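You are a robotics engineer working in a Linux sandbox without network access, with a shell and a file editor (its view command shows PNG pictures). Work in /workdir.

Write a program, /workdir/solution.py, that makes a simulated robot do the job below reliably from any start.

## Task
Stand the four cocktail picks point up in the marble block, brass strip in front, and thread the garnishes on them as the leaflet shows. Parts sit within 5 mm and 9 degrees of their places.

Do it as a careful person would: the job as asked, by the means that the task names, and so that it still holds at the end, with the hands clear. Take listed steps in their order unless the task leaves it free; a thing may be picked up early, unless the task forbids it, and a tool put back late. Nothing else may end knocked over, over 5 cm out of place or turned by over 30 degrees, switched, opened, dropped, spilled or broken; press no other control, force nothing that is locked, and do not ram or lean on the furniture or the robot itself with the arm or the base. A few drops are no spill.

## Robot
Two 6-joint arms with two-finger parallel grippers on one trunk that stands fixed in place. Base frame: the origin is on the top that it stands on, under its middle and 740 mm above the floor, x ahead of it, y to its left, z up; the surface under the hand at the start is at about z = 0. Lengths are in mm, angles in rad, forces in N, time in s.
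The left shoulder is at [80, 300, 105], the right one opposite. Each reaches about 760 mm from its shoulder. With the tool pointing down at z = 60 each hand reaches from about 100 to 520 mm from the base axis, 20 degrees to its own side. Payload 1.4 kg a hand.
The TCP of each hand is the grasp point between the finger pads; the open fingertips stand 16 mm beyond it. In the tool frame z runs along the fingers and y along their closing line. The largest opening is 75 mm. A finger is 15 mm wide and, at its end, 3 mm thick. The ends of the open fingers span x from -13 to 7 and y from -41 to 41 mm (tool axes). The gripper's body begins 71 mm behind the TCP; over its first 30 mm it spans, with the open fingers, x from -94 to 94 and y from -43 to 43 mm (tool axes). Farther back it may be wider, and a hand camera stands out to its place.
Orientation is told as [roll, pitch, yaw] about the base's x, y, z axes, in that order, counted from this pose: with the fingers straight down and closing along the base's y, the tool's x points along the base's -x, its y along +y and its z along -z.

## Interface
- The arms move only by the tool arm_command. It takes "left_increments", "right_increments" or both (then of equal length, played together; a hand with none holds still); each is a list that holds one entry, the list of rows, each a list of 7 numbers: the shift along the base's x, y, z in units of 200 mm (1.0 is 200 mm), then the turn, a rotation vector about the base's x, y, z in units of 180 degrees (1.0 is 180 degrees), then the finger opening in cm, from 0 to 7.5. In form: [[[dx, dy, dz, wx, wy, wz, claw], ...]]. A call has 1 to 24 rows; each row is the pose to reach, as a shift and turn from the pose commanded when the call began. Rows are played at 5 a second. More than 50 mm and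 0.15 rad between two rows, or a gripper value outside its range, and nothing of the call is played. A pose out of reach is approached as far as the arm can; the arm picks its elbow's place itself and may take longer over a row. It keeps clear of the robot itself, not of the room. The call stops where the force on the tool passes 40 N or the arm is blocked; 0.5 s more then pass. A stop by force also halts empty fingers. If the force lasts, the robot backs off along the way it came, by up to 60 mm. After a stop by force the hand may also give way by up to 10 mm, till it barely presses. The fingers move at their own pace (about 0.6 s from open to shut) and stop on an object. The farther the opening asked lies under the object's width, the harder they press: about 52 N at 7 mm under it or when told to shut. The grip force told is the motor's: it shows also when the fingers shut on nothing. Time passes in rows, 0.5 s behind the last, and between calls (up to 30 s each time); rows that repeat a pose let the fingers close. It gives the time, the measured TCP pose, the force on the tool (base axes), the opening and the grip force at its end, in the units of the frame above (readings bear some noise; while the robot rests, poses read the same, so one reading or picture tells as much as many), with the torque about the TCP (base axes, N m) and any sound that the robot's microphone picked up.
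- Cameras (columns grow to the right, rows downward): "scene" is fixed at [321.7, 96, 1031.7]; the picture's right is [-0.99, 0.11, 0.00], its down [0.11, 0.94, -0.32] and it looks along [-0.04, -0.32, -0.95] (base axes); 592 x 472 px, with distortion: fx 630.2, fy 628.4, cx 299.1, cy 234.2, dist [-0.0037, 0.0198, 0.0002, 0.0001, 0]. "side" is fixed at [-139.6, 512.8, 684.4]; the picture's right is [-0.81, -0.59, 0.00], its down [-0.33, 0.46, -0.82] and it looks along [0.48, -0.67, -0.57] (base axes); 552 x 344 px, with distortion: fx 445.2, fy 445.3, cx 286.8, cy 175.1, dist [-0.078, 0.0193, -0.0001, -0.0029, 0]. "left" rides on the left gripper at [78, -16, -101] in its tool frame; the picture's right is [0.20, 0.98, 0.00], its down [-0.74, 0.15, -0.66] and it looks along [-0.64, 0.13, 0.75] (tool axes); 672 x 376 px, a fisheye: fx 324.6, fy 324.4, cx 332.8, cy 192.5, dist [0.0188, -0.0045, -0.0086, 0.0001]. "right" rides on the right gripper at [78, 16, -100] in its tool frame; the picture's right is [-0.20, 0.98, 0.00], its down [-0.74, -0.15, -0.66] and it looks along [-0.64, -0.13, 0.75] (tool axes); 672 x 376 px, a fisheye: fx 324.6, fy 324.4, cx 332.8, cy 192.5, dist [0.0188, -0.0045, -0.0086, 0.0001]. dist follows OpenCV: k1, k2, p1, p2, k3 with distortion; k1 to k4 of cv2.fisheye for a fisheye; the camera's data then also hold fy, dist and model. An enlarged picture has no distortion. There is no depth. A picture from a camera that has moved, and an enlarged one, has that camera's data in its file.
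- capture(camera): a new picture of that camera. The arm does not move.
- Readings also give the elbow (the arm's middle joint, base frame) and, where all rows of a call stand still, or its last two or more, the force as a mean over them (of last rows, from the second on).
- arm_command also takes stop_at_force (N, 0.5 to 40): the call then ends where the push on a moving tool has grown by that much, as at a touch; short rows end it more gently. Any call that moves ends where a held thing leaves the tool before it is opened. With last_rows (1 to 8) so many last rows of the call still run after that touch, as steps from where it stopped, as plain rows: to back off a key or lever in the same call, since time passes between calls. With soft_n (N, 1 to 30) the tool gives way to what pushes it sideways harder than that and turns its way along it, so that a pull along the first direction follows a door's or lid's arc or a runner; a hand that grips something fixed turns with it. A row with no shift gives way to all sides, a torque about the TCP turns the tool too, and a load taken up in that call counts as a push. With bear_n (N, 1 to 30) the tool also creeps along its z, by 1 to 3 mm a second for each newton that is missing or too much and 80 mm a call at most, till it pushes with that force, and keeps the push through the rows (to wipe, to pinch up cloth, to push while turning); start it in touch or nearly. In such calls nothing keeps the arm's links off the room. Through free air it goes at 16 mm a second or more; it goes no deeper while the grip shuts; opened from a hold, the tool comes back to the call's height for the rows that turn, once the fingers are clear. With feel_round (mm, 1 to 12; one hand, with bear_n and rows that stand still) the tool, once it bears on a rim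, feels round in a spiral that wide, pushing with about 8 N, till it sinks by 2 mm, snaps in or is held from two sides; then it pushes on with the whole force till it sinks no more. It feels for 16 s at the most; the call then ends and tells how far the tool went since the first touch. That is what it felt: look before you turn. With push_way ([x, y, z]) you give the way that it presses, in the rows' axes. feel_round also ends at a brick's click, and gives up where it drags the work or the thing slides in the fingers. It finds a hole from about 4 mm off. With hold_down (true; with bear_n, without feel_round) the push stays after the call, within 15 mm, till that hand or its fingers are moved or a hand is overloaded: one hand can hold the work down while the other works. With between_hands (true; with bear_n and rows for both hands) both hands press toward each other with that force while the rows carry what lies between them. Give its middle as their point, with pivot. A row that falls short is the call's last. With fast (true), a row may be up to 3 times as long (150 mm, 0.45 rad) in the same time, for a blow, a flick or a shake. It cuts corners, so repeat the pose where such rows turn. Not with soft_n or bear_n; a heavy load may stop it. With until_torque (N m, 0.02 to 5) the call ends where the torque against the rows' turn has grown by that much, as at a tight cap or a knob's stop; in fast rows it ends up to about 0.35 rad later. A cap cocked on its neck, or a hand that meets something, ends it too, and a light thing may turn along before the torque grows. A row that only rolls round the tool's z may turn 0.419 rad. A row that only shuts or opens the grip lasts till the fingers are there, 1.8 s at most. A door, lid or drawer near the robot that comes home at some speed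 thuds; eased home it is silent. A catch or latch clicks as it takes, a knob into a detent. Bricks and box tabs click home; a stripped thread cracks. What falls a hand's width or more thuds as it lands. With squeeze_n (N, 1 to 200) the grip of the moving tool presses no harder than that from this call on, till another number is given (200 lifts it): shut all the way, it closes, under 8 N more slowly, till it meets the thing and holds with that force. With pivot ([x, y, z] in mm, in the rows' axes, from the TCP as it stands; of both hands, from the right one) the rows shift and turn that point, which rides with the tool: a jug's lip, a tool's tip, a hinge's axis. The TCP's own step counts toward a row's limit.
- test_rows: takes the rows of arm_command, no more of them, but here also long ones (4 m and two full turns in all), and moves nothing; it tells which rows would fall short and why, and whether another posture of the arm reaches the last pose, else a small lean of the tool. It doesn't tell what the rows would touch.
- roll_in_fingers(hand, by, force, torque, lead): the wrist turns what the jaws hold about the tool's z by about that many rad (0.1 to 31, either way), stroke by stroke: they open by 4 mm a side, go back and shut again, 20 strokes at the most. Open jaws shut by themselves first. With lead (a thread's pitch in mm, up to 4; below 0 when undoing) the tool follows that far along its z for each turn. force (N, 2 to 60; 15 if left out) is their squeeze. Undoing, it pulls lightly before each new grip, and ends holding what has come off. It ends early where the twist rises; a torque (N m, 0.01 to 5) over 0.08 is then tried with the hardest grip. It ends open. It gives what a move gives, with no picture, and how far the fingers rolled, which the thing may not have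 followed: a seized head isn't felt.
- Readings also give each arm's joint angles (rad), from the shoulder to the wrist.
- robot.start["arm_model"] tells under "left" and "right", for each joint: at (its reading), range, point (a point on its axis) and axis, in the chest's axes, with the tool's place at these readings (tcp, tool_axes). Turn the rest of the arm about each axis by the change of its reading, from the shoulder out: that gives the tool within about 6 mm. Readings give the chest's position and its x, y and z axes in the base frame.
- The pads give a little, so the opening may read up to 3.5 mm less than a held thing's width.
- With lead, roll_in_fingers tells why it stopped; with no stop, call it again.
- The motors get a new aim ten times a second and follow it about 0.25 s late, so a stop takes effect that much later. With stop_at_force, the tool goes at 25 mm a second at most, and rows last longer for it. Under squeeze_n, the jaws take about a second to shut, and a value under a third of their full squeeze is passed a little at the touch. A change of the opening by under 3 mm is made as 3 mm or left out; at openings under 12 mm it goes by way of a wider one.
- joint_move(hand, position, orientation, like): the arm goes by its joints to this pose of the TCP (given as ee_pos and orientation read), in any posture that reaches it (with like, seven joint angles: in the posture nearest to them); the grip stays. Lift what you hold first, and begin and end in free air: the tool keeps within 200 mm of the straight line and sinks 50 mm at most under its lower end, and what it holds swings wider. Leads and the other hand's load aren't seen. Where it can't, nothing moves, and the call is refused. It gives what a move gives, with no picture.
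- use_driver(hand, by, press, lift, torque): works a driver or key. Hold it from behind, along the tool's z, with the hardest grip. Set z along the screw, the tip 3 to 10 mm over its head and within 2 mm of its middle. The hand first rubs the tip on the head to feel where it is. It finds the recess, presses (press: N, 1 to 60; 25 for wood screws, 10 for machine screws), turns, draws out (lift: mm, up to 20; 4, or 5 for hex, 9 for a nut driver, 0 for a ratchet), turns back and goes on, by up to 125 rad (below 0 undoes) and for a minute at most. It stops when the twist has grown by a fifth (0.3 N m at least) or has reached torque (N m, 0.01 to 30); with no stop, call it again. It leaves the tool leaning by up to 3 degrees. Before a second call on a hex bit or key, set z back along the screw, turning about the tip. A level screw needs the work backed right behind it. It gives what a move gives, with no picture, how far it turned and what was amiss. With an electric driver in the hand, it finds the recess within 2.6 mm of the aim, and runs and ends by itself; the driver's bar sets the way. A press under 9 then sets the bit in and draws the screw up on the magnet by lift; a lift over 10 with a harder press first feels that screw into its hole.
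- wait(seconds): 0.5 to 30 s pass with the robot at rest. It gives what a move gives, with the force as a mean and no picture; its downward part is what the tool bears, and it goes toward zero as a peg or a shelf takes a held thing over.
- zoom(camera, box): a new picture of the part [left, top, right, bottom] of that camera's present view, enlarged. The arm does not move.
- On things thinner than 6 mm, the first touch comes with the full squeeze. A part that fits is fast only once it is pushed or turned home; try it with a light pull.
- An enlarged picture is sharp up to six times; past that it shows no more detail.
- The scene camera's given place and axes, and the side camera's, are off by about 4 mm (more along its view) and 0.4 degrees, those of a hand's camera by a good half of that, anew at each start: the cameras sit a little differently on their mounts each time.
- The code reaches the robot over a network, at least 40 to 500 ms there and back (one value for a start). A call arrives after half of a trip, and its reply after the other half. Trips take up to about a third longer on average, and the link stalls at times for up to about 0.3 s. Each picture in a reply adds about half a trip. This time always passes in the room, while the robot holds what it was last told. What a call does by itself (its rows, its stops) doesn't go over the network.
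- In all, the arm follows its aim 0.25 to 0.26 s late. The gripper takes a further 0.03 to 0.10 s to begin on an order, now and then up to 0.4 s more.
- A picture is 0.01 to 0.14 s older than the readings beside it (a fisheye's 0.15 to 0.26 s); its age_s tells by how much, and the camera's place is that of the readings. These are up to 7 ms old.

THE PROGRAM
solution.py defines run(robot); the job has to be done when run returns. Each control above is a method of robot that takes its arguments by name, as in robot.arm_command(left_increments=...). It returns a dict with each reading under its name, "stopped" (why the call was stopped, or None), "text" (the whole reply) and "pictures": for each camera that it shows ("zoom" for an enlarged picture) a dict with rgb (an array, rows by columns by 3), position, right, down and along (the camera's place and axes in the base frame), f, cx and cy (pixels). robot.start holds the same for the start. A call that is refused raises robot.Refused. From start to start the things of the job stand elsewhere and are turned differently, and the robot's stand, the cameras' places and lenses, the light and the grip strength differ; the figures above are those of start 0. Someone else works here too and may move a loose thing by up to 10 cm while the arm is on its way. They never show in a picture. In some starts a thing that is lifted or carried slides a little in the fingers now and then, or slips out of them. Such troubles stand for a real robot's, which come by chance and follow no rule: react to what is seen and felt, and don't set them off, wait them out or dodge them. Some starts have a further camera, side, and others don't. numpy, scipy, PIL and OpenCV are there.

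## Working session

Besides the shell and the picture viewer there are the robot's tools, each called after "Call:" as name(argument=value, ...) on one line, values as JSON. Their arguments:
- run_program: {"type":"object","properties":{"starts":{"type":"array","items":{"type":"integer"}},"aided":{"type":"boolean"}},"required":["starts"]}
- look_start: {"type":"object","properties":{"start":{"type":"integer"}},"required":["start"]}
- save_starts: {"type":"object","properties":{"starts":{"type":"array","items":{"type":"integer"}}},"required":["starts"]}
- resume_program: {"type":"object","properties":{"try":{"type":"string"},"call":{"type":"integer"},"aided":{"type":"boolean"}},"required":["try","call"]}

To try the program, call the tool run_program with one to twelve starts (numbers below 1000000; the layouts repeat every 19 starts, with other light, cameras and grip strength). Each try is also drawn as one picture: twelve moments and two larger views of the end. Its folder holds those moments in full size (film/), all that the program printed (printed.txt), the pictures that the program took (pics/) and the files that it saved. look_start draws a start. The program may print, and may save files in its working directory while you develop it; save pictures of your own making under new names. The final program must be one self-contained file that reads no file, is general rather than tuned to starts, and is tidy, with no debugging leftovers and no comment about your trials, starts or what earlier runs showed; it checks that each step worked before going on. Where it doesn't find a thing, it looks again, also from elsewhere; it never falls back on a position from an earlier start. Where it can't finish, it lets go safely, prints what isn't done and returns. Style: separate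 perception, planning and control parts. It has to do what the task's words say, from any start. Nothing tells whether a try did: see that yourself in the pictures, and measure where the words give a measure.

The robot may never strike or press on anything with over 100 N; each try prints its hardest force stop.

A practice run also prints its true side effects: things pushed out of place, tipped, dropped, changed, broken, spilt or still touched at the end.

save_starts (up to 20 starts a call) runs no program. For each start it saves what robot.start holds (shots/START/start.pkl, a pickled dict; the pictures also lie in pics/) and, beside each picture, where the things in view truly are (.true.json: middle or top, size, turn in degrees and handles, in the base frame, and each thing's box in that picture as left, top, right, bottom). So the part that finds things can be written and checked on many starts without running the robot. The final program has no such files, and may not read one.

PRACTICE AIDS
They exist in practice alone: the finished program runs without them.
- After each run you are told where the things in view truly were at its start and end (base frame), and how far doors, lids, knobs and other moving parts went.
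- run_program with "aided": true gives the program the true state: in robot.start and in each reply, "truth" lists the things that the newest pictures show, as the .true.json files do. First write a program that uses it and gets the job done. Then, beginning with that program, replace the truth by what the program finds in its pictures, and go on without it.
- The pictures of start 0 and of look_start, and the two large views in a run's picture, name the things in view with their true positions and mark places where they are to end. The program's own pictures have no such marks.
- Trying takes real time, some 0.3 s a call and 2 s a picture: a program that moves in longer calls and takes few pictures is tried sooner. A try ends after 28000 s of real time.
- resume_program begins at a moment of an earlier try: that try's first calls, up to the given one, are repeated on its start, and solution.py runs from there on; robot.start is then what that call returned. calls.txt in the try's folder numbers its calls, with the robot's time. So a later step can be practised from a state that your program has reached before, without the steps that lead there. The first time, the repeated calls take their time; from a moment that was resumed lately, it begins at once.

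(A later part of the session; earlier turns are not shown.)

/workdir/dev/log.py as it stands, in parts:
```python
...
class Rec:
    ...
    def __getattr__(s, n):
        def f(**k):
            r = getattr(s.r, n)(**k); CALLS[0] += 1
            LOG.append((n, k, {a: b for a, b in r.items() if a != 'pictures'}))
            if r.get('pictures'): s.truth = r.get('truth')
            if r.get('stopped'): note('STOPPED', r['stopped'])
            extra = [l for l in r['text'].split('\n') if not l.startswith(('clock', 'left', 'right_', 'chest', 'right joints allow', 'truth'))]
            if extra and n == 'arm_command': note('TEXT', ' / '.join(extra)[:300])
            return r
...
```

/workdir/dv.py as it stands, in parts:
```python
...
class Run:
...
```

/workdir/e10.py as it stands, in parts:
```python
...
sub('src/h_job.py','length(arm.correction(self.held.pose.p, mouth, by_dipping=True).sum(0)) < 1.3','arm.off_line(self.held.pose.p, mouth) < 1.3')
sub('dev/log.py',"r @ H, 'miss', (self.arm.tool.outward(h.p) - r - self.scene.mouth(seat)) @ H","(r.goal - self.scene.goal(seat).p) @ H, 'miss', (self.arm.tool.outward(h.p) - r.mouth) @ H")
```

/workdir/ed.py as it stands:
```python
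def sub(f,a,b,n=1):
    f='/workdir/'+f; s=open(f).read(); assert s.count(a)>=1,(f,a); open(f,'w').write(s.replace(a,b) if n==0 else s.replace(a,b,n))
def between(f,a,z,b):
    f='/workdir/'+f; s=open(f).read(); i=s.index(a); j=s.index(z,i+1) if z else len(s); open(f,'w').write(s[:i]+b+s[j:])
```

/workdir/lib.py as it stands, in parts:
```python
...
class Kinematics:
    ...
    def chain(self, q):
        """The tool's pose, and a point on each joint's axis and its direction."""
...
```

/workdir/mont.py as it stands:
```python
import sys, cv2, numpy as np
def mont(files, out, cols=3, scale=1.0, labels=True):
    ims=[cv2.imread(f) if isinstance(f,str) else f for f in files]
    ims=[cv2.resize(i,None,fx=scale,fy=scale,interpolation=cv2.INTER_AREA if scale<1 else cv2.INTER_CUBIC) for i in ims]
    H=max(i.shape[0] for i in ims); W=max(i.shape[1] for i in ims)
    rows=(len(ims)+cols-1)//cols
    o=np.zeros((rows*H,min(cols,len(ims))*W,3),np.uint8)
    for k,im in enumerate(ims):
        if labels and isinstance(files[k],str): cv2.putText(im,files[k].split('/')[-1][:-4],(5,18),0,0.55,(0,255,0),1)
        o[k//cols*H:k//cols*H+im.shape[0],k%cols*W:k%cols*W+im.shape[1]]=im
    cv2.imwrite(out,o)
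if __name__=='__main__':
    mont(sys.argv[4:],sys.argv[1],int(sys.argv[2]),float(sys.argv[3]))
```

```bash
cd /workdir && for s in 1127 1128 1129; do echo "=== $s"; grep -E "TOSS|INSPECT|RIGHTING|STRAYS|SETBACK|STOPPED|TEXT" runs/033_start$s/notes.txt | grep -v -E "SETBACK tossed|thud$|TEXT stops so far: .$" | sed 's/array//g; s/== //; s/  */ /g' | cut -c1-150; done
```

```text
=== 1127
38 STRAYS []
228 TOSS cherry [399.6 9. 150. ]
268 STRAYS [('che', ([412.2, -26.4, 38.6]))]
281 INSPECT cherry [410.9 -26.8 39.6] lean 75 toward -45
281 RIGHTING (135, -40, -75, 55, 'lean', 10)
288 TEXT the right forearm leant on something, up to 16 N
289 TEXT the right forearm leant on something, up to 6 N
290 TEXT the right forearm leant on something, up to 5 N
291 TEXT the right forearm leant on something, up to 5 N
292 TEXT the right forearm leant on something, up to 5 N
293 TEXT the right forearm leant on something, up to 5 N
294 TEXT the right forearm leant on something, up to 5 N
295 TEXT the right forearm leant on something, up to 5 N
296 TEXT the right forearm leant on something, up to 5 N
297 TEXT the right forearm leant on something, up to 5 N
298 TEXT the right forearm leant on something, up to 4 N
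320 INSPECT cherry [ 309.7 -339.7 32.2] lean 1 toward -36
360 TOSS candied ginger [407.5 -48.8 150. ]
400 STRAYS [('can', ([392. , -21.6, 37.5]))]
413 INSPECT candied ginger [391.3 -21.7 39.5] lean 87 toward 86
413 RIGHTING (-4, 40, 90, -40, 'lean', 89)
441 INSPECT candied ginger [ 312. -339. 30.5] lean 89 toward 179
441 RIGHTING (-1, 55, 75, -35, 'lean', 1)
470 INSPECT candied ginger [ 308.6 -340.4 27.8] lean 1 toward 81
512 TEXT the right forearm leant on something, up to 18 N
513 TOSS olive [268.9 -5.9 150. ]
516 TEXT the right forearm leant on something, up to 23 N
517 TEXT the right forearm leant on something, up to 18 N
553 STRAYS [('che', ([235.7, -13.1, 10.3])), ('oli', ([251.1, -37.3, 10.9]))]
566 INSPECT olive [250.8 -36.2 11.5] lean 84 toward -153
566 RIGHTING (117, 10, 90, -45, 'lean', 86)
596 INSPECT olive [ 309.9 -335.4 30.8] lean 91 toward -178
596 RIGHTING (2, 45, 90, -45, 'lean', 1)
628 INSPECT olive [ 310.2 -341.3 34.1] lean 2 toward -10
668 TOSS pineapple cube [ 365.3 -109.9 150. ]
709 STRAYS [('che', ([235.8, -13. , 10.1])), ('pin', ([321.5, -92.6, 11.8]))]
722 INSPECT pineapple cube [321.9 -92.8 13.2] lean 77 toward -36
722 RIGHTING (54, 10, 75, -40, 'lean', 82)
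738 TEXT the right forearm leant on something, up to 8 N
739 TEXT the right forearm leant on something, up to 4 N
740 SETBACK the stray pineapple cube is not seen where it should be
778 STRAYS [('che', ([235.7, -13.3, 10.3])), ('pin', ([ 319.4, -328.6, 33. ]))]
792 INSPECT pineapple cube [ 320.6 -328.5 32.9] lean 90 toward 162
792 RIGHTING (-18, 45, 90, -45, 'lean', 0)
811 SETBACK the stray pineapple cube is not seen where it should be
849 STRAYS [('che', ([236. , -13.1, 10.3])), ('pin', ([ 308.6, -339.9, 31.3]))]
863 INSPECT pineapple cube [ 310. -340.7 30.4] lean 2 toward 36
966 TOSS pearl onion [332.7 -84. 150. ]
1006 STRAYS [('che', ([235.9, -13.4, 10.2]))]
1009 SETBACK no pearl onion is seen that can be gripped
1046 STRAYS [('che', ([236.1, -13.2, 9.9])), ('pea', ([341.7, -86.6, 3.2]))]
1060 INSPECT pearl onion [340.3 -87.7 5.5] lean 61 toward 180
1060 RIGHTING (0, 15, 105, -45, 'lean', 1)
1097 INSPECT pearl onion [ 308.2 -341. 30.4] lean 1 toward -127
1170 INSPECT cherry [235. -13.2 11.4] lean 1 toward 64
1186 TOSS cherry [393.1 16. 150. ]
1226 STRAYS [('che', ([353.3, 28.8, 6.9]))]
1239 INSPECT cherry [353.8 29.1 7.8] lean 95 toward 82
1239 RIGHTING (157, -10, 75, -25, 'lean', 81)
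1269 INSPECT cherry [ 308.8 -341.4 32.9] lean 96 toward 0
1269 RIGHTING (0, 55, 60, -30, 'lean', 1)
1299 INSPECT cherry [ 308.2 -341. 30.8] lean 75 toward -100
1299 RIGHTING (80, -40, -75, 55, 'lean', 10)
1337 INSPECT cherry [ 306.4 -339.9 33.2] lean 87 toward 108
1337 RIGHTING (-72, 45, 90, -40, 'lean', 2)
1358 SETBACK the stray cherry could not be stood up
1396 STRAYS [('che', ([ 308.3, -335.9, 33.3]))]
1478 SETBACK the cherry did not go in
1516 STRAYS [('che', ([ 232.6, -121.6, 10. ])), ('che', ([ 309.1, -336.3, 32.4]))]
1530 INSPECT cherry [ 232. -121.7 11.2] lean 2 toward -159
1597 SETBACK the cherry did not go in
1635 STRAYS [('che', ([ 229.8, -122.3, 10.4])), ('che', ([ 309.2, -336.1, 32.5]))]
1648 INSPECT cherry [ 309.8 -336.6 31.9] lean 1 toward -57
1724 SETBACK the cherry did not go in
1762 STRAYS [('che', ([ 229.3, -122.3, 10.4])), ('che', ([ 305.7, -335.4, 33.3]))]
1777 INSPECT cherry [ 229.7 -122.1 11.4] lean 3 toward 18
1854 INSPECT cherry [ 307.1 -336.6 32. ] lean 1 toward -54
1869 TOSS cherry [ 382.2 -140.8 150. ]
1909 STRAYS [('che', ([ 378.6, -175.2, 37.7]))]
1923 INSPECT cherry [ 376.9 -176.2 40.8] lean 46 toward 99
1923 RIGHTING (24, 45, 120, -30, 'lean', 90)
1958 INSPECT cherry [ 308. -341.3 31.6] lean 91 toward 167
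1958 RIGHTING (-13, 45, 90, -45, 'lean', 1)
1992 INSPECT cherry [ 309.8 -338.5 29.9] lean 56 toward -2
1992 RIGHTING (-2, 0, -75, 55, 'lean', 1)
2029 INSPECT cherry [ 308.2 -331.8 27.1] lean 56 toward -121
2029 RIGHTING (14, 0, -45, 45, 'lean', 89)
2047 SETBACK the stray cherry could not be stood up
2085 STRAYS [('che', ([ 305.1, -337.5, 30.9]))]
2099 INSPECT cherry [ 305.6 -336.7 31.8] lean 75 toward -141
2099 RIGHTING (24, 15, 90, -45, 'lean', 21)
2132 INSPECT cherry [ 307.7 -335.8 28.9] lean 70 toward -98
2132 RIGHTING (-83, 55, 90, -45, 'lean', 18)
2167 INSPECT cherry [ 308.4 -342.5 32.1] lean 74 toward 21
2167 RIGHTING (21, -15, -75, 55, 'lean', 4)
2207 INSPECT cherry [ 309.4 -340.2 31.1] lean 76 toward 18
2207 RIGHTING (18, -15, -75, 55, 'lean', 6)
2234 SETBACK the stray cherry could not be stood up
2272 STRAYS [('che', ([ 310.5, -337.4, 28.4]))]
2286 INSPECT cherry [ 310.3 -335.2 29.7] lean 65 toward 0
2286 RIGHTING (0, -15, -75, 50, 'lean', 0)
2324 INSPECT cherry [ 261.9 -336.1 30.9] lean 53 toward 10
2324 RIGHTING (10, 5, -75, 55, 'lean', 3)
2337 SETBACK the fingers did not close on the cherry
2375 STRAYS []
2431 TOSS olive [395. -98.8 150. ]
2471 STRAYS []
2474 SETBACK no olive is seen that can be gripped
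2511 STRAYS [('oli', ([340.1, -70.6, 3.1])), ('che', ([ 259.5, -333.9, 30.5]))]
2527 INSPECT olive [343.1 -73. 4.6] lean 86 toward -101
2527 RIGHTING (-11, 20, 75, -35, 'lean', 88)
2560 INSPECT olive [ 304.7 -338.3 31.1] lean 69 toward -14
2560 RIGHTING (1, -15, -15, 55, 'lean', 14)
2591 INSPECT olive [ 353.8 -329.9 33.6] lean 1 toward 177
2633 INSPECT cherry [ 259. -334.9 32.2] lean 54 toward -96
2633 RIGHTING (-96, 20, -75, 55, 'lean', 19)
2670 INSPECT cherry [ 306.3 -340.1 28.9] lean 50 toward -58
2670 RIGHTING (-28, 55, 15, 10, 'lean', 89)
2699 INSPECT cherry [ 350.4 -335.2 30.6] lean 61 toward -90
2699 RIGHTING (-45, 35, 30, -5, 'lean', 88)
2732 INSPECT cherry [ 306.5 -338. 28.9] lean 54 toward -106
2732 RIGHTING (-76, 35, 15, -5, 'lean', 90)
2756 SETBACK the stray cherry could not be stood up
2794 STRAYS [('che', ([ 306.9, -343.5, 27.7]))]
2807 INSPECT cherry [ 306.8 -341.8 28. ] lean 57 toward -65
2807 RIGHTING (40, -15, -60, 55, 'lean', 89)
2810 SETBACK the cherry is not seen where it should be
2848 STRAYS [('che', ([ 302.3, -339. , 31.3]))]
2862 INSPECT cherry [ 303.2 -339.8 32.3] lean 57 toward -98
2862 RIGHTING (7, -15, -60, 55, 'lean', 89)
2865 SETBACK the cherry is not seen where it should be
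2903 STRAYS [('che', ([ 302.8, -338.5, 31.2]))]
2917 INSPECT cherry [ 303.4 -340.1 32. ] lean 58 toward -96
2917 RIGHTING (9, -15, -60, 55, 'lean', 89)
2920 SETBACK the cherry is not seen where it should be
2958 STRAYS [('che', ([ 303.5, -338.2, 30.9]))]
2972 INSPECT cherry [ 303.6 -339.9 31.8] lean 60 toward -102
2972 RIGHTING (78, -45, -75, 55, 'lean', 20)
2977 TEXT the right forearm leant on something, up to 11 N
2978 SETBACK the cherry is not seen where it should be
2979 TEXT the right forearm leant on something, up to 10 N
3016 STRAYS [('che', ([ 302.1, -338.5, 31.3]))]
3030 INSPECT cherry [ 303.3 -339.9 31.9] lean 57 toward -83
3030 RIGHTING (-8, 45, 45, -20, 'lean', 88)
3064 INSPECT cherry [ 314.2 -335.1 30.3] lean 49 toward -52
3064 RIGHTING (-52, 25, -75, 55, 'lean', 19)
3106 INSPECT cherry [ 310.2 -342. 30.9] lean 51 toward -63
3106 RIGHTING (-33, 55, 15, 10, 'lean', 89)
3111 SETBACK the cherry is not seen where it should be
=== 1128
1 TEXT head pan, tilt: [-0.112, 1.093]
2 TEXT head pan, tilt: [-0.112, 1.093]
4 TEXT head pan, tilt: [-0.112, 1.093]
6 TEXT head pan, tilt: [-0.112, 1.093]
8 TEXT head pan, tilt: [-0.112, 1.093]
10 TEXT head pan, tilt: [-0.112, 1.093]
12 TEXT head pan, tilt: [-0.112, 1.093]
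13 TEXT head pan, tilt: [-0.112, 1.093]
15 TEXT head pan, tilt: [-0.112, 1.093]
17 TEXT head pan, tilt: [-0.112, 1.093]
19 TEXT head pan, tilt: [-0.112, 1.093]
21 TEXT head pan, tilt: [-0.112, 1.093]
23 TEXT head pan, tilt: [-0.112, 1.093]
25 TEXT head pan, tilt: [-0.112, 1.093]
27 TEXT head pan, tilt: [-0.112, 1.093]
29 TEXT head pan, tilt: [-0.112, 1.093]
31 TEXT head pan, tilt: [-0.112, 1.093]
33 TEXT head pan, tilt: [-0.112, 1.093]
35 TEXT head pan, tilt: [-0.112, 1.093]
37 TEXT head pan, tilt: [-0.112, 1.093]
38 STRAYS []
39 TEXT head pan, tilt: [-0.112, 1.093]
40 TEXT head pan, tilt: [-0.112, 1.093]
43 TEXT head pan, tilt: [-0.112, 1.093]
44 TEXT head pan, tilt: [-0.112, 1.093]
46 TEXT head pan, tilt: [-0.112, 1.093]
48 TEXT head pan, tilt: [-0.112, 1.093]
49 TEXT head pan, tilt: [-0.112, 1.093]
50 TEXT head pan, tilt: [-0.112, 1.093]
51 TEXT head pan, tilt: [-0.112, 1.093]
52 TEXT head pan, tilt: [-0.112, 1.093]
53 TEXT head pan, tilt: [-0.112, 1.093]
54 TEXT head pan, tilt: [-0.112, 1.093]
57 TEXT head pan, tilt: [-0.112, 1.093]
58 TEXT head pan, tilt: [-0.112, 1.093]
59 TEXT head pan, tilt: [-0.112, 1.093]
62 TEXT head pan, tilt: [-0.112, 1.093]
63 TEXT head pan, tilt: [-0.112, 1.093]
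64 TEXT head pan, tilt: [-0.112, 1.093]
67 TEXT head pan, tilt: [-0.112, 1.093]
70 TEXT head pan, tilt: [-0.112, 1.093]
71 TEXT head pan, tilt: [-0.112, 1.093]
72 TEXT head pan, tilt: [-0.112, 1.093]
74 TEXT head pan, tilt: [-0.112, 1.093]
75 TEXT head pan, tilt: [-0.112, 1.093]
76 TEXT head pan, tilt: [-0.112, 1.093]
78 TEXT head pan, tilt: [-0.112, 1.093]
80 TEXT head pan, tilt: [-0.112, 1.093]
81 TEXT head pan, tilt: [-0.112, 1.093]
82 TEXT head pan, tilt: [-0.112, 1.093]
83 TEXT head pan, tilt: [-0.112, 1.093]
84 TEXT head pan, tilt: [-0.112, 1.093]
85 TEXT head pan, tilt: [-0.112, 1.093]
88 TEXT head pan, tilt: [-0.112, 1.093]
89 TEXT head pan, tilt: [-0.112, 1.093]
90 TEXT head pan, tilt: [-0.112, 1.093]
91 TEXT head pan, tilt: [-0.112, 1.093]
92 TEXT head pan, tilt: [-0.112, 1.093]
93 TEXT head pan, tilt: [-0.112, 1.093]
94 TEXT head pan, tilt: [-0.112, 1.093]
95 TEXT head pan, tilt: [-0.112, 1.093]
98 TEXT head pan, tilt: [-0.112, 1.093]
99 TEXT head pan, tilt: [-0.112, 1.093]
100 TEXT head pan, tilt: [-0.112, 1.093]
103 TEXT head pan, tilt: [-0.112, 1.093]
104 TEXT head pan, tilt: [-0.112, 1.093]
105 TEXT head pan, tilt: [-0.112, 1.093]
107 TEXT head pan, tilt: [-0.112, 1.093]
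108 TEXT head pan, tilt: [-0.112, 1.093]
109 TEXT head pan, tilt: [-0.112, 1.093]
111 TEXT head pan, tilt: [-0.112, 1.093]
113 TEXT head pan, tilt: [-0.112, 1.093]
114 TEXT head pan, tilt: [-0.112, 1.093]
115 TEXT head pan, tilt: [-0.112, 1.093]
116 TEXT head pan, tilt: [-0.112, 1.093]
117 TEXT head pan, tilt: [-0.112, 1.093]
118 TEXT head pan, tilt: [-0.112, 1.093]
121 TEXT head pan, tilt: [-0.112, 1.093]
122 TEXT head pan, tilt: [-0.112, 1.093]
123 TEXT head pan, tilt: [-0.112, 1.093]
124 TEXT head pan, tilt: [-0.112, 1.093]
125 TEXT head pan, tilt: [-0.112, 1.093]
126 TEXT head pan, tilt: [-0.112, 1.093]
127 TEXT head pan, tilt: [-0.112, 1.093]
130 TEXT head pan, tilt: [-0.112, 1.093]
131 TEXT head pan, tilt: [-0.112, 1.093]
134 TEXT head pan, tilt: [-0.112, 1.093]
135 TEXT head pan, tilt: [-0.112, 1.093]
136 TEXT head pan, tilt: [-0.112, 1.093]
137 TEXT head pan, tilt: [-0.112, 1.093]
138 TEXT head pan, tilt: [-0.112, 1.093]
139 TEXT head pan, tilt: [-0.112, 1.093]
140 TEXT head pan, tilt: [-0.112, 1.093]
141 TEXT head pan, tilt: [-0.112, 1.093]
142 TEXT head pan, tilt: [-0.112, 1.093]
143 TEXT head pan, tilt: [-0.112, 1.093]
146 TEXT head pan, tilt: [-0.112, 1.093]
147 TEXT head pan, tilt: [-0.112, 1.093]
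148 TEXT head pan, tilt: [-0.112, 1.093]
150 TEXT head pan, tilt: [-0.112, 1.093]
151 TEXT head pan, tilt: [-0.112, 1.093]
152 TEXT head pan, tilt: [-0.112, 1.093]
154 TEXT head pan, tilt: [-0.112, 1.093]
156 TEXT head pan, tilt: [-0.112, 1.093]
157 TEXT head pan, tilt: [-0.112, 1.093]
158 TEXT head pan, tilt: [-0.112, 1.093]
159 TEXT head pan, tilt: [-0.112, 1.093]
160 TEXT head pan, tilt: [-0.112, 1.093]
161 TEXT head pan, tilt: [-0.112, 1.093]
164 TEXT head pan, tilt: [-0.112, 1.093]
165 TEXT head pan, tilt: [-0.112, 1.093]
168 TEXT head pan, tilt: [-0.112, 1.093]
169 TEXT head pan, tilt: [-0.112, 1.093]
172 TEXT head pan, tilt: [-0.112, 1.093]
173 TEXT head pan, tilt: [-0.112, 1.093]
174 TEXT head pan, tilt: [-0.112, 1.093]
176 TEXT head pan, tilt: [-0.112, 1.093]
177 TEXT head pan, tilt: [-0.112, 1.093]
178 TEXT head pan, tilt: [-0.112, 1.093]
180 TEXT head pan, tilt: [-0.112, 1.093]
182 TEXT head pan, tilt: [-0.112, 1.093]
183 TEXT head pan, tilt: [-0.112, 1.093]
184 TEXT head pan, tilt: [-0.112, 1.093]
185 TEXT head pan, tilt: [-0.112, 1.093]
186 TEXT head pan, tilt: [-0.112, 1.093]
187 TEXT head pan, tilt: [-0.112, 1.093]
190 TEXT head pan, tilt: [-0.112, 1.093]
193 TEXT head pan, tilt: [-0.112, 1.093]
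196 TEXT head pan, tilt: [-0.112, 1.093]
197 TEXT head pan, tilt: [-0.112, 1.093]
198 TEXT head pan, tilt: [-0.112, 1.093]
200 TEXT head pan, tilt: [-0.112, 1.093]
201 TEXT head pan, tilt: [-0.112, 1.093]
202 TEXT head pan, tilt: [-0.112, 1.093]
203 TEXT head pan, tilt: [-0.112, 1.093]
205 TEXT head pan, tilt: [-0.112, 1.093]
207 TEXT head pan, tilt: [-0.112, 1.093]
208 TEXT head pan, tilt: [-0.112, 1.093]
209 TEXT head pan, tilt: [-0.112, 1.093]
210 TEXT head pan, tilt: [-0.112, 1.093]
211 TEXT head pan, tilt: [-0.112, 1.093]
212 TEXT head pan, tilt: [-0.112, 1.093]
213 TEXT head pan, tilt: [-0.112, 1.093]
214 TEXT head pan, tilt: [-0.112, 1.093]
217 TEXT head pan, tilt: [-0.112, 1.093]
218 TEXT head pan, tilt: [-0.112, 1.093]
219 TEXT head pan, tilt: [-0.112, 1.093]
222 TEXT head pan, tilt: [-0.112, 1.093]
223 TEXT head pan, tilt: [-0.112, 1.093]
226 TEXT head pan, tilt: [-0.112, 1.093]
227 TEXT head pan, tilt: [-0.112, 1.093]
228 TEXT head pan, tilt: [-0.112, 1.093]
229 TEXT head pan, tilt: [-0.112, 1.093]
232 TEXT head pan, tilt: [-0.112, 1.093]
233 TEXT head pan, tilt: [-0.112, 1.093]
234 TEXT head pan, tilt: [-0.112, 1.093]
236 TEXT head pan, tilt: [-0.112, 1.093]
237 TEXT head pan, tilt: [-0.112, 1.093]
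238 TEXT head pan, tilt: [-0.112, 1.093]
240 TEXT head pan, tilt: [-0.112, 1.093]
242 TEXT head pan, tilt: [-0.112, 1.093]
243 TEXT head pan, tilt: [-0.112, 1.093]
244 TEXT head pan, tilt: [-0.112, 1.093]
245 TEXT head pan, tilt: [-0.112, 1.093]
246 TEXT head pan, tilt: [-0.112, 1.093]
247 TEXT the right upper arm leant on something, up to 16 N / head pan, tilt: [-0.112, 1.093]
248 TEXT head pan, tilt: [-0.112, 1.093]
248 TOSS olive [215.9 12.2 150. ]
249 TEXT head pan, tilt: [-0.112, 1.093]
251 TEXT the right upper arm leant on something, up to 26 N / head pan, tilt: [-0.112, 1.093]
252 TEXT the right upper arm leant on something, up to 27 N / head pan, tilt: [-0.112, 1.093]
254 TEXT head pan, tilt: [-0.112, 1.093]
< truncated lines 324-325 >
...T head pan, tilt: [-0.112, 1.093]
260 TEXT head pan, tilt: [-0.112, 1.093]
262 TEXT head pan, tilt: [-0.112, 1.093]
263 TEXT head pan, tilt: [-0.112, 1.093]
265 TEXT head pan, tilt: [-0.112, 1.093]
267 TEXT head pan, tilt: [-0.112, 1.093]
269 TEXT head pan, tilt: [-0.112, 1.093]
271 TEXT head pan, tilt: [-0.112, 1.093]
273 TEXT head pan, tilt: [-0.112, 1.093]
275 TEXT head pan, tilt: [-0.112, 1.093]
277 TEXT head pan, tilt: [-0.112, 1.093]
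279 TEXT head pan, tilt: [-0.112, 1.093]
281 TEXT head pan, tilt: [-0.112, 1.093]
283 TEXT head pan, tilt: [-0.112, 1.093]
285 TEXT head pan, tilt: [-0.112, 1.093]
287 TEXT head pan, tilt: [-0.112, 1.093]
288 STRAYS [('oli', ([195.8, 29.6, 9.6]))]
289 TEXT head pan, tilt: [-0.112, 1.093]
292 TEXT head pan, tilt: [-0.112, 1.093]
294 TEXT head pan, tilt: [-0.112, 1.093]
296 TEXT head pan, tilt: [-0.112, 1.093]
298 TEXT head pan, tilt: [-0.112, 1.093]
300 TEXT head pan, tilt: [-0.112, 1.093]
301 INSPECT olive [195. 26.3 13.4] lean 94 toward 43
301 RIGHTING (103, 10, 60, -10, 'lean', 76)
302 TEXT head pan, tilt: [-0.112, 1.093]
303 TEXT right hand out of reach, approached as far as the arm can: row 11 (row 11: the arm would meet the other arm; short by 5.0 mm and 0.0 rad) / h
303 SETBACK the arm was stopped on its way
304 TEXT head pan, tilt: [-0.112, 1.093]
306 TEXT head pan, tilt: [-0.112, 1.093]
308 TEXT head pan, tilt: [-0.112, 1.093]
310 TEXT head pan, tilt: [-0.112, 1.093]
312 TEXT head pan, tilt: [-0.112, 1.093]
314 TEXT head pan, tilt: [-0.112, 1.093]
315 TEXT head pan, tilt: [-0.112, 1.093]
317 TEXT head pan, tilt: [-0.112, 1.093]
319 TEXT head pan, tilt: [-0.112, 1.093]
321 TEXT head pan, tilt: [-0.112, 1.093]
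323 TEXT head pan, tilt: [-0.112, 1.093]
325 TEXT head pan, tilt: [-0.112, 1.093]
327 TEXT head pan, tilt: [-0.112, 1.093]
329 TEXT head pan, tilt: [-0.112, 1.093]
331 TEXT head pan, tilt: [-0.112, 1.093]
333 TEXT head pan, tilt: [-0.112, 1.093]
335 TEXT head pan, tilt: [-0.112, 1.093]
337 TEXT head pan, tilt: [-0.112, 1.093]
339 TEXT head pan, tilt: [-0.112, 1.093]
340 STRAYS [('che', ([193.4, -6.2, 13.3])), ('oli', ([ 495.2, -318. , 54.8]))]
341 TEXT head pan, tilt: [-0.112, 1.093]
342 TEXT head pan, tilt: [-0.112, 1.093]
345 TEXT head pan, tilt: [-0.112, 1.093]
346 TEXT head pan, tilt: [-0.112, 1.093]
348 TEXT head pan, tilt: [-0.112, 1.093]
350 TEXT head pan, tilt: [-0.112, 1.093]
352 TEXT head pan, tilt: [-0.112, 1.093]
354 TEXT head pan, tilt: [-0.112, 1.093]
355 INSPECT olive [ 496.8 -318.9 57.5] lean 63 toward 159
355 RIGHTING (-36, 50, 0, -10, 'lean', 14)
356 TEXT head pan, tilt: [-0.112, 1.093]
357 TEXT head pan, tilt: [-0.112, 1.093]
359 TEXT head pan, tilt: [-0.112, 1.093]
360 SETBACK the olive is not seen where it should be
361 TEXT head pan, tilt: [-0.112, 1.093]
362 TEXT head pan, tilt: [-0.112, 1.093]
364 TEXT head pan, tilt: [-0.112, 1.093]
366 TEXT head pan, tilt: [-0.112, 1.093]
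368 TEXT head pan, tilt: [-0.112, 1.093]
370 TEXT head pan, tilt: [-0.112, 1.093]
372 TEXT head pan, tilt: [-0.112, 1.093]
373 TEXT head pan, tilt: [-0.112, 1.093]
375 TEXT head pan, tilt: [-0.112, 1.093]
377 TEXT head pan, tilt: [-0.112, 1.093]
379 TEXT head pan, tilt: [-0.112, 1.093]
381 TEXT head pan, tilt: [-0.112, 1.093]
383 TEXT head pan, tilt: [-0.112, 1.093]
385 TEXT head pan, tilt: [-0.112, 1.093]
387 TEXT head pan, tilt: [-0.112, 1.093]
389 TEXT head pan, tilt: [-0.112, 1.093]
391 TEXT head pan, tilt: [-0.112, 1.093]
393 TEXT head pan, tilt: [-0.112, 1.093]
395 TEXT head pan, tilt: [-0.112, 1.093]
397 TEXT head pan, tilt: [-0.112, 1.093]
398 STRAYS []
399 TEXT head pan, tilt: [-0.112, 1.093]
400 TEXT head pan, tilt: [-0.112, 1.093]
403 TEXT head pan, tilt: [-0.112, 1.093]
404 TEXT head pan, tilt: [-0.112, 1.093]
406 TEXT head pan, tilt: [-0.112, 1.093]
408 TEXT head pan, tilt: [-0.112, 1.093]
409 TEXT head pan, tilt: [-0.112, 1.093]
410 TEXT head pan, tilt: [-0.112, 1.093]
411 TEXT head pan, tilt: [-0.112, 1.093]
412 TEXT head pan, tilt: [-0.112, 1.093]
413 TEXT head pan, tilt: [-0.112, 1.093]
416 TEXT head pan, tilt: [-0.112, 1.093]
417 TEXT head pan, tilt: [-0.112, 1.093]
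418 TEXT head pan, tilt: [-0.112, 1.093]
421 TEXT head pan, tilt: [-0.112, 1.093]
422 TEXT head pan, tilt: [-0.112, 1.093]
423 TEXT head pan, tilt: [-0.112, 1.093]
426 TEXT head pan, tilt: [-0.112, 1.093]
427 TEXT head pan, tilt: [-0.112, 1.093]
428 TEXT head pan, tilt: [-0.112, 1.093]
430 TEXT head pan, tilt: [-0.112, 1.093]
431 TEXT head pan, tilt: [-0.112, 1.093]
432 TEXT head pan, tilt: [-0.112, 1.093]
433 TEXT head pan, tilt: [-0.112, 1.093]
435 TEXT head pan, tilt: [-0.112, 1.093]
437 TEXT head pan, tilt: [-0.112, 1.093]
438 TEXT head pan, tilt: [-0.112, 1.093]
439 TEXT head pan, tilt: [-0.112, 1.093]
440 TEXT head pan, tilt: [-0.112, 1.093]
441 TEXT head pan, tilt: [-0.112, 1.093]
442 TEXT head pan, tilt: [-0.112, 1.093]
443 TEXT head pan, tilt: [-0.112, 1.093]
446 TEXT head pan, tilt: [-0.112, 1.093]
447 TEXT head pan, tilt: [-0.112, 1.093]
448 TEXT head pan, tilt: [-0.112, 1.093]
449 TEXT head pan, tilt: [-0.112, 1.093]
450 TEXT head pan, tilt: [-0.112, 1.093]
453 TEXT head pan, tilt: [-0.112, 1.093]
456 TEXT head pan, tilt: [-0.112, 1.093]
457 TEXT head pan, tilt: [-0.112, 1.093]
458 TEXT head pan, tilt: [-0.112, 1.093]
460 TEXT head pan, tilt: [-0.112, 1.093]
461 TEXT head pan, tilt: [-0.112, 1.093]
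462 TEXT head pan, tilt: [-0.112, 1.093]
464 TEXT head pan, tilt: [-0.112, 1.093]
466 TEXT head pan, tilt: [-0.112, 1.093]
467 TEXT head pan, tilt: [-0.112, 1.093]
468 TEXT head pan, tilt: [-0.112, 1.093]
469 TEXT head pan, tilt: [-0.112, 1.093]
470 TEXT head pan, tilt: [-0.112, 1.093]
471 TEXT head pan, tilt: [-0.112, 1.093]
472 TEXT head pan, tilt: [-0.112, 1.093]
475 TEXT head pan, tilt: [-0.112, 1.093]
476 TEXT head pan, tilt: [-0.112, 1.093]
477 TEXT head pan, tilt: [-0.112, 1.093]
478 TEXT head pan, tilt: [-0.112, 1.093]
479 TEXT head pan, tilt: [-0.112, 1.093]
482 TEXT head pan, tilt: [-0.112, 1.093]
483 TEXT head pan, tilt: [-0.112, 1.093]
486 TEXT head pan, tilt: [-0.112, 1.093]
487 TEXT head pan, tilt: [-0.112, 1.093]
488 TEXT head pan, tilt: [-0.112, 1.093]
489 TEXT head pan, tilt: [-0.112, 1.093]
490 TEXT head pan, tilt: [-0.112, 1.093]
491 TEXT head pan, tilt: [-0.112, 1.093]
492 TEXT head pan, tilt: [-0.112, 1.093]
493 TEXT head pan, tilt: [-0.112, 1.093]
494 TEXT head pan, tilt: [-0.112, 1.093]
497 STOPPED stopped in row 7 (right hand): the held thing left the tool; the commanded pose is now the measured one
497 TEXT head pan, tilt: [-0.112, 1.093] / stopped in row 7 (right hand): the held thing left the tool; the commanded pose is now the measured one
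498 TEXT head pan, tilt: [-0.112, 1.093]
499 TEXT head pan, tilt: [-0.112, 1.093]
499 SETBACK the part is no longer in the fingers
500 TEXT head pan, tilt: [-0.112, 1.093]
501 TEXT head pan, tilt: [-0.112, 1.093]
503 TEXT head pan, tilt: [-0.112, 1.093]
505 TEXT head pan, tilt: [-0.112, 1.093]
507 TEXT head pan, tilt: [-0.112, 1.093]
509 TEXT head pan, tilt: [-0.112, 1.093]
511 TEXT head pan, tilt: [-0.112, 1.093]
512 TEXT head pan, tilt: [-0.112, 1.093]
514 TEXT head pan, tilt: [-0.112, 1.093]
516 TEXT head pan, tilt: [-0.112, 1.093]
518 TEXT head pan, tilt: [-0.112, 1.093]
520 TEXT head pan, tilt: [-0.112, 1.093]
522 TEXT head pan, tilt: [-0.112, 1.093]
524 TEXT head pan, tilt: [-0.112, 1.093]
526 TEXT head pan, tilt: [-0.112, 1.093]
528 TEXT head pan, tilt: [-0.112, 1.093]
530 TEXT head pan, tilt: [-0.112, 1.093]
532 TEXT head pan, tilt: [-0.112, 1.093]
534 TEXT head pan, tilt: [-0.112, 1.093]
536 TEXT head pan, tilt: [-0.112, 1.093]
537 STRAYS [('oli', ([195.1, 30.8, 9.3]))]
538 TEXT head pan, tilt: [-0.112, 1.093]
541 TEXT head pan, tilt: [-0.112, 1.093]
542 TEXT head pan, tilt: [-0.112, 1.093]
544 TEXT head pan, tilt: [-0.112, 1.093]
546 TEXT head pan, tilt: [-0.112, 1.093]
547 TEXT head pan, tilt: [-0.112, 1.093]
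548 TEXT head pan, tilt: [-0.112, 1.093]
549 TEXT head pan, tilt: [-0.112, 1.093]
550 TEXT head pan, tilt: [-0.112, 1.093]
551 TEXT head pan, tilt: [-0.112, 1.093]
552 TEXT head pan, tilt: [-0.112, 1.093]
553 TEXT head pan, tilt: [-0.112, 1.093]
554 TEXT head pan, tilt: [-0.112, 1.093]
555 TEXT head pan, tilt: [-0.112, 1.093]
556 TEXT head pan, tilt: [-0.112, 1.093]
557 TEXT head pan, tilt: [-0.112, 1.093]
560 TEXT head pan, tilt: [-0.112, 1.093]
561 TEXT head pan, tilt: [-0.112, 1.093]
562 TEXT head pan, tilt: [-0.112, 1.093]
565 TEXT head pan, tilt: [-0.112, 1.093]
568 TEXT head pan, tilt: [-0.112, 1.093]
569 TEXT head pan, tilt: [-0.112, 1.093]
570 TEXT head pan, tilt: [-0.112, 1.093]
571 SETBACK the orange wheel is not seen where it should be
572 TEXT head pan, tilt: [-0.112, 1.093]
573 TEXT head pan, tilt: [-0.112, 1.093]
575 TEXT head pan, tilt: [-0.112, 1.093]
577 TEXT head pan, tilt: [-0.112, 1.093]
579 TEXT head pan, tilt: [-0.112, 1.093]
581 TEXT head pan, tilt: [-0.112, 1.093]
583 TEXT head pan, tilt: [-0.112, 1.093]
584 TEXT head pan, tilt: [-0.112, 1.093]
586 TEXT head pan, tilt: [-0.112, 1.093]
588 TEXT head pan, tilt: [-0.112, 1.093]
590 TEXT head pan, tilt: [-0.112, 1.093]
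592 TEXT head pan, tilt: [-0.112, 1.093]
594 TEXT head pan, tilt: [-0.112, 1.093]
596 TEXT head pan, tilt: [-0.112, 1.093]
598 TEXT head pan, tilt: [-0.112, 1.093]
600 TEXT head pan, tilt: [-0.112, 1.093]
602 TEXT head pan, tilt: [-0.112, 1.093]
604 TEXT head pan, tilt: [-0.112, 1.093]
606 TEXT head pan, tilt: [-0.112, 1.093]
608 TEXT head pan, tilt: [-0.112, 1.093]
609 STRAYS [('oli', ([ 512.1, -322.3, 53.9]))]
610 TEXT head pan, tilt: [-0.112, 1.093]
611 TEXT head pan, tilt: [-0.112, 1.093]
613 SETBACK no orange wheel is seen that can be gripped
614 TEXT head pan, tilt: [-0.112, 1.093]
616 TEXT head pan, tilt: [-0.112, 1.093]
618 TEXT head pan, tilt: [-0.112, 1.093]
620 TEXT head pan, tilt: [-0.112, 1.093]
622 TEXT head pan, tilt: [-0.112, 1.093]
624 TEXT head pan, tilt: [-0.112, 1.093]
625 TEXT head pan, tilt: [-0.112, 1.093]
627 TEXT head pan, tilt: [-0.112, 1.093]
629 TEXT head pan, tilt: [-0.112, 1.093]
631 TEXT head pan, tilt: [-0.112, 1.093]
633 TEXT head pan, tilt: [-0.112, 1.093]
635 TEXT head pan, tilt: [-0.112, 1.093]
637 TEXT head pan, tilt: [-0.112, 1.093]
639 TEXT head pan, tilt: [-0.112, 1.093]
641 TEXT head pan, tilt: [-0.112, 1.093]
643 TEXT head pan, tilt: [-0.112, 1.093]
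645 TEXT head pan, tilt: [-0.112, 1.093]
647 TEXT head pan, tilt: [-0.112, 1.093]
649 TEXT head pan, tilt: [-0.112, 1.093]
650 STRAYS [('che', ([193.1, -6.2, 12.8])), ('oli', ([195.3, 30.6, 9.1]))]
651 TEXT head pan, tilt: [-0.112, 1.093]
652 TEXT head pan, tilt: [-0.112, 1.093]
654 SETBACK no orange wheel is seen that can be gripped
655 TEXT head pan, tilt: [-0.112, 1.093]
657 TEXT head pan, tilt: [-0.112, 1.093]
659 TEXT head pan, tilt: [-0.112, 1.093]
661 TEXT head pan, tilt: [-0.112, 1.093]
663 TEXT head pan, tilt: [-0.112, 1.093]
665 TEXT head pan, tilt: [-0.112, 1.093]
666 TEXT head pan, tilt: [-0.112, 1.093]
668 TEXT head pan, tilt: [-0.112, 1.093]
670 TEXT head pan, tilt: [-0.112, 1.093]
672 TEXT head pan, tilt: [-0.112, 1.093]
674 TEXT head pan, tilt: [-0.112, 1.093]
676 TEXT head pan, tilt: [-0.112, 1.093]
678 TEXT head pan, tilt: [-0.112, 1.093]
680 TEXT head pan, tilt: [-0.112, 1.093]
682 TEXT head pan, tilt: [-0.112, 1.093]
684 TEXT head pan, tilt: [-0.112, 1.093]
686 TEXT head pan, tilt: [-0.112, 1.093]
688 TEXT head pan, tilt: [-0.112, 1.093]
690 TEXT head pan, tilt: [-0.112, 1.093]
691 STRAYS [('oli', ([195.3, 31.6, 8.7]))]
692 TEXT head pan, tilt: [-0.112, 1.093]
694 SETBACK no orange wheel is seen that can be gripped
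695 TEXT head pan, tilt: [-0.112, 1.093]
697 TEXT head pan, tilt: [-0.112, 1.093]
699 TEXT head pan, tilt: [-0.112, 1.093]
701 TEXT head pan, tilt: [-0.112, 1.093]
703 TEXT head pan, tilt: [-0.112, 1.093]
705 TEXT head pan, tilt: [-0.112, 1.093]
706 TEXT head pan, tilt: [-0.112, 1.093]
708 TEXT head pan, tilt: [-0.112, 1.093]
710 TEXT head pan, tilt: [-0.112, 1.093]
712 TEXT head pan, tilt: [-0.112, 1.093]
714 TEXT head pan, tilt: [-0.112, 1.093]
716 TEXT head pan, tilt: [-0.112, 1.093]
718 TEXT head pan, tilt: [-0.112, 1.093]
720 TEXT head pan, tilt: [-0.112, 1.093]
722 TEXT head pan, tilt: [-0.112, 1.093]
724 TEXT head pan, tilt: [-0.112, 1.093]
726 TEXT head pan, tilt: [-0.112, 1.093]
728 TEXT head pan, tilt: [-0.112, 1.093]
730 TEXT head pan, tilt: [-0.112, 1.093]
731 STRAYS [('che', ([193.4, -6.2, 13.6])), ('oli', ([ 511.4, -322.3, 54.1]))]
732 TEXT head pan, tilt: [-0.112, 1.093]
733 TEXT head pan, tilt: [-0.112, 1.093]
735 SETBACK no orange wheel is seen that can be gripped
736 TEXT head pan, tilt: [-0.112, 1.093]
=== 1129
38 STRAYS []
181 TOSS cherry [365.6 -3.8 150. ]
221 STRAYS [('che', ([389.3, -35.6, 40.1]))]
234 INSPECT cherry [389.2 -36.1 42.2] lean 84 toward -9
234 RIGHTING (-9, 55, 60, -40, 'lean', 1)
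263 INSPECT cherry [ 239.6 -338.5 34.6] lean 1 toward -122
305 TOSS candied ginger [ 293.7 -126.1 150. ]
346 STRAYS [('can', ([ 343.3, -163.9, 3.8]))]
361 INSPECT candied ginger [ 342.9 -163.9 5. ] lean 1 toward 52
425 TOSS olive [157.4 8.2 150. ]
466 STRAYS []
513 TOSS pineapple cube [ 340.2 -112.6 150. ]
553 STRAYS [('pin', ([ 345.4, -186. , 6.5])), ('oli', ([174.1, -67.4, 11.4]))]
567 INSPECT pineapple cube [ 345.3 -185.4 7.4] lean 1 toward -19
570 SETBACK the pineapple cube is not seen where it should be
608 STRAYS [('oli', ([ 308.4, -108.3, 5.4]))]
612 SETBACK no pineapple cube is seen that can be gripped
649 STRAYS [('pin', ([ 308.7, -108.1, 6.9])), ('oli', ([173.8, -69.7, 10.2]))]
665 INSPECT pineapple cube [ 308.4 -108.3 8.3] lean 2 toward 106
843 TOSS cherry [324. -85.2 150. ]
883 STRAYS [('che', ([328.6, -13. , 9.1]))]
896 INSPECT cherry [328.7 -12.8 9.2] lean 53 toward -69
896 RIGHTING (126, 0, 75, -45, 'lean', 14)
929 INSPECT cherry [ 242.6 -337.5 34.9] lean 1 toward -12
960 SETBACK no olive is seen that can be gripped
998 STRAYS []
1001 SETBACK no olive is seen that can be gripped
1038 STRAYS [('oli', ([177.1, -68.4, 12.7]))]
1052 INSPECT olive [176.7 -68.1 13.9] lean 81 toward 86
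1052 RIGHTING (86, -15, -75, 55, 'lean', 11)
1082 INSPECT olive [ 284.4 -334.5 36.5] lean 1 toward -10
1127 TOSS cherry [ 376. -174.6 150. ]
1167 STRAYS [('che', ([ 294.5, -128.2, 9.1]))]
1181 INSPECT cherry [ 294.5 -127.9 10.1] lean 91 toward 26
1181 RIGHTING (101, -15, 60, -20, 'lean', 88)
1191 SETBACK the fingers did not close on the cherry
1229 STRAYS [('che', ([ 293.9, -129.7, 8.8]))]
1244 INSPECT cherry [ 294.5 -129.2 9.8] lean 90 toward 18
1244 RIGHTING (93, -15, 60, -20, 'lean', 89)
1259 STOPPED stopped in row 4 (right hand): the held thing left the tool; the commanded pose is now the measured one
1259 TEXT stopped in row 4 (right hand): the held thing left the tool; the commanded pose is now the measured one
1272 INSPECT cherry [ 241.7 -337.4 36.1] lean 57 toward -22
1272 RIGHTING (-7, 5, -75, 55, 'lean', 14)
1301 SETBACK the stray cherry is not seen where it should be
1338 STRAYS [('che', ([ 285.6, -324.5, 31.9]))]
1352 INSPECT cherry [ 286.5 -324.5 31.9] lean 1 toward 0
```

```bash
cd /workdir && python3 - <<'EOF'
from ed import sub
sub('dev/log.py',"'right joints allow', 'truth'))","'right joints allow', 'truth', 'head pan', 'stops so far'))")
EOF
for d in runs/033*; do sed -i -E '/^[0-9]+ TEXT (head pan, tilt: \[[^]]*\]|stops so far: [0-9]+)$/d' $d/notes.txt; done
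grep -l "leant" runs/*/notes.txt; ls runs/033_start1127 runs/033_start1127/film | head -30; ls shots/$((1127%19))/pics
```

```text
runs/033_start1127/notes.txt
runs/033_start1128/notes.txt
runs/033_start1127:
calls.txt
film
film.png
log.pkl
notes.txt
pics
printed.txt
solution.py

runs/033_start1127/film:
00_0s.png
01_144s.png
02_288s.png
03_711s.png
04_1109s.png
05_1707s.png
06_2333s.png
07_3358s.png
08_3927s.png
09_4854s.png
10_5682s.png
11_6792s.png
000_left.json
000_left.png
000_left.true.json
000_right.json
000_right.png
000_right.true.json
000_scene.json
000_scene.png
000_scene.true.json
000_side.json
000_side.png
000_side.true.json
```

```bash
cd /workdir && cat > t74.py <<'EOF'
from dv import *
for run,calls in (('033_start1127',(287,288,290,298,299,512,516,737,738,739,2977,2979)),('033_start1128',(247,251,252))):
    r=Run(run); n=-1
    print(r.K.pivots[0], r.K.low, r.K.high, r.start['pictures']['scene']['position'], r.start['pictures'].get('side',{}).get('position'))
    for nm,k,rep in r.log:
        n+=nm!='measure'
        if nm=='arm_command' and n in calls:
            q=np.array(rep['right_joint angles'])[r.K.JOINTS]; t,p,a=r.K.chain(q)
            print(n,q,'elbow',p[2].round(),'wrist',p[3].round(),p[4].round(),'tcp',t.p.round(),[l for l in rep['text'].split('\n') if 'leant' in l])
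    del r
EOF
python3 t74.py; python3 -c "
import cv2,numpy as np
a=[cv2.imread(f'/workdir/runs/033_start1127/film/{f}') for f in ('00_0s.png','03_711s.png')]
print(a[0].shape); cv2.imwrite('/workdir/v/a.png',np.hstack(a))"
```

```text
[  60.  -299.8   64.1] [-2.58 -1.54  0.03 -1.54  0.03 -2.06] [3.02 2.06 3.05 1.54 3.11 2.06] [398.3 -58.2 990.9] [-183.2  399.8  726.6]
288 [ 1.    0.81  1.23  1.24  2.27 -1.35] elbow [ 174. -123.  287.] wrist [308.  84. 231.] [324. 108. 153.] tcp [407. -20.  60.] ['the right forearm leant on something, up to 16 N']
290 [ 1.    0.79  1.26  1.2   2.27 -1.35] elbow [ 173. -125.  290.] wrist [306.  80. 229.] [323. 106. 151.] tcp [407. -20.  58.] ['the right forearm leant on something, up to 5 N']
298 [ 1.    0.76  1.32  1.15  2.27 -1.35] elbow [ 169. -131.  297.] wrist [301.  74. 229.] [319. 101. 152.] tcp [405. -23.  58.] ['the right forearm leant on something, up to 4 N']
299 [ 1.    0.75  1.33  1.15  2.28 -1.35] elbow [ 169. -131.  297.] wrist [301.  73. 230.] [319. 100. 153.] tcp [405. -24.  59.] []
512 [ 0.79 -0.39  2.83 -0.99  1.25  0.01] elbow [   4. -357.  349.] wrist [ 147. -212.  201.] [ 195. -163.  249.] tcp [275.  -7. 186.] ['the right forearm leant on something, up to 18 N']
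516 [ 0.79 -0.56  2.6  -0.55  1.25  0.01] elbow [ -24. -384.  329.] wrist [ 149. -210.  272.] [ 199. -160.  318.] tcp [277.  -6. 248.] ['the right forearm leant on something, up to 23 N']
737 [ 0.34  0.36  1.91  1.34  2.15 -0.87] elbow [ 167. -262.  352.] wrist [ 380. -187.  241.] [ 382. -186.  157.] tcp [ 313. -337.   80.] []
738 [ 0.33  0.4   1.95  1.22  2.15 -0.87] elbow [ 176. -260.  348.] wrist [ 380. -189.  219.] [ 385. -188.  135.] tcp [ 317. -337.   54.] ['the right forearm leant on something, up to 8 N']
739 [ 0.33  0.4   1.95  1.22  2.15 -0.87] elbow [ 176. -260.  348.] wrist [ 380. -189.  219.] [ 385. -188.  135.] tcp [ 317. -337.   54.] ['the right forearm leant on something, up to 4 N']
2977 [ 0.39  0.4   2.    1.24  2.22 -0.83] elbow [ 172. -253.  349.] wrist [ 367. -172.  210.] [ 366. -172.  126.] tcp [ 309. -333.   59.] ['the right forearm leant on something, up to 11 N']
2979 [ 0.47  0.06  1.89  1.48  2.37 -0.65] elbow [  92. -284.  369.] wrist [ 315. -171.  334.] [ 330. -163.  252.] tcp [ 305. -331.  181.] ['the right forearm leant on something, up to 10 N']
[  60. -300.   64.] [-2.58 -1.54  0.03 -1.54  0.03 -2.06] [3.02 2.06 3.05 1.54 3.11 2.06] [-96.2  -7.2 624.5] [-158.6  711.1  433.2]
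247 [ 1.47 -0.41  2.7  -0.83  2.4  -0.11] elbow [  51. -384.  347.] wrist [  75. -162.  230.] [ 82. -93. 277.] tcp [220.   9. 205.] ['the right upper arm leant on something, up to 16 N']
251 [ 1.46 -0.5   2.52 -0.52  2.4  -0.11] elbow [  49. -406.  337.] wrist [  75. -161.  286.] [ 83. -90. 331.] tcp [220.  10. 256.] ['the right upper arm leant on something, up to 26 N']
252 [ 0.    0.15  1.47  1.24  1.57 -0.03] elbow [ 120. -300.  366.] wrist [ 368. -300.  412.] [ 426. -300.  352.] tcp [ 391. -302.  169.] ['the right upper arm leant on something, up to 27 N']
(400, 640, 3)
```

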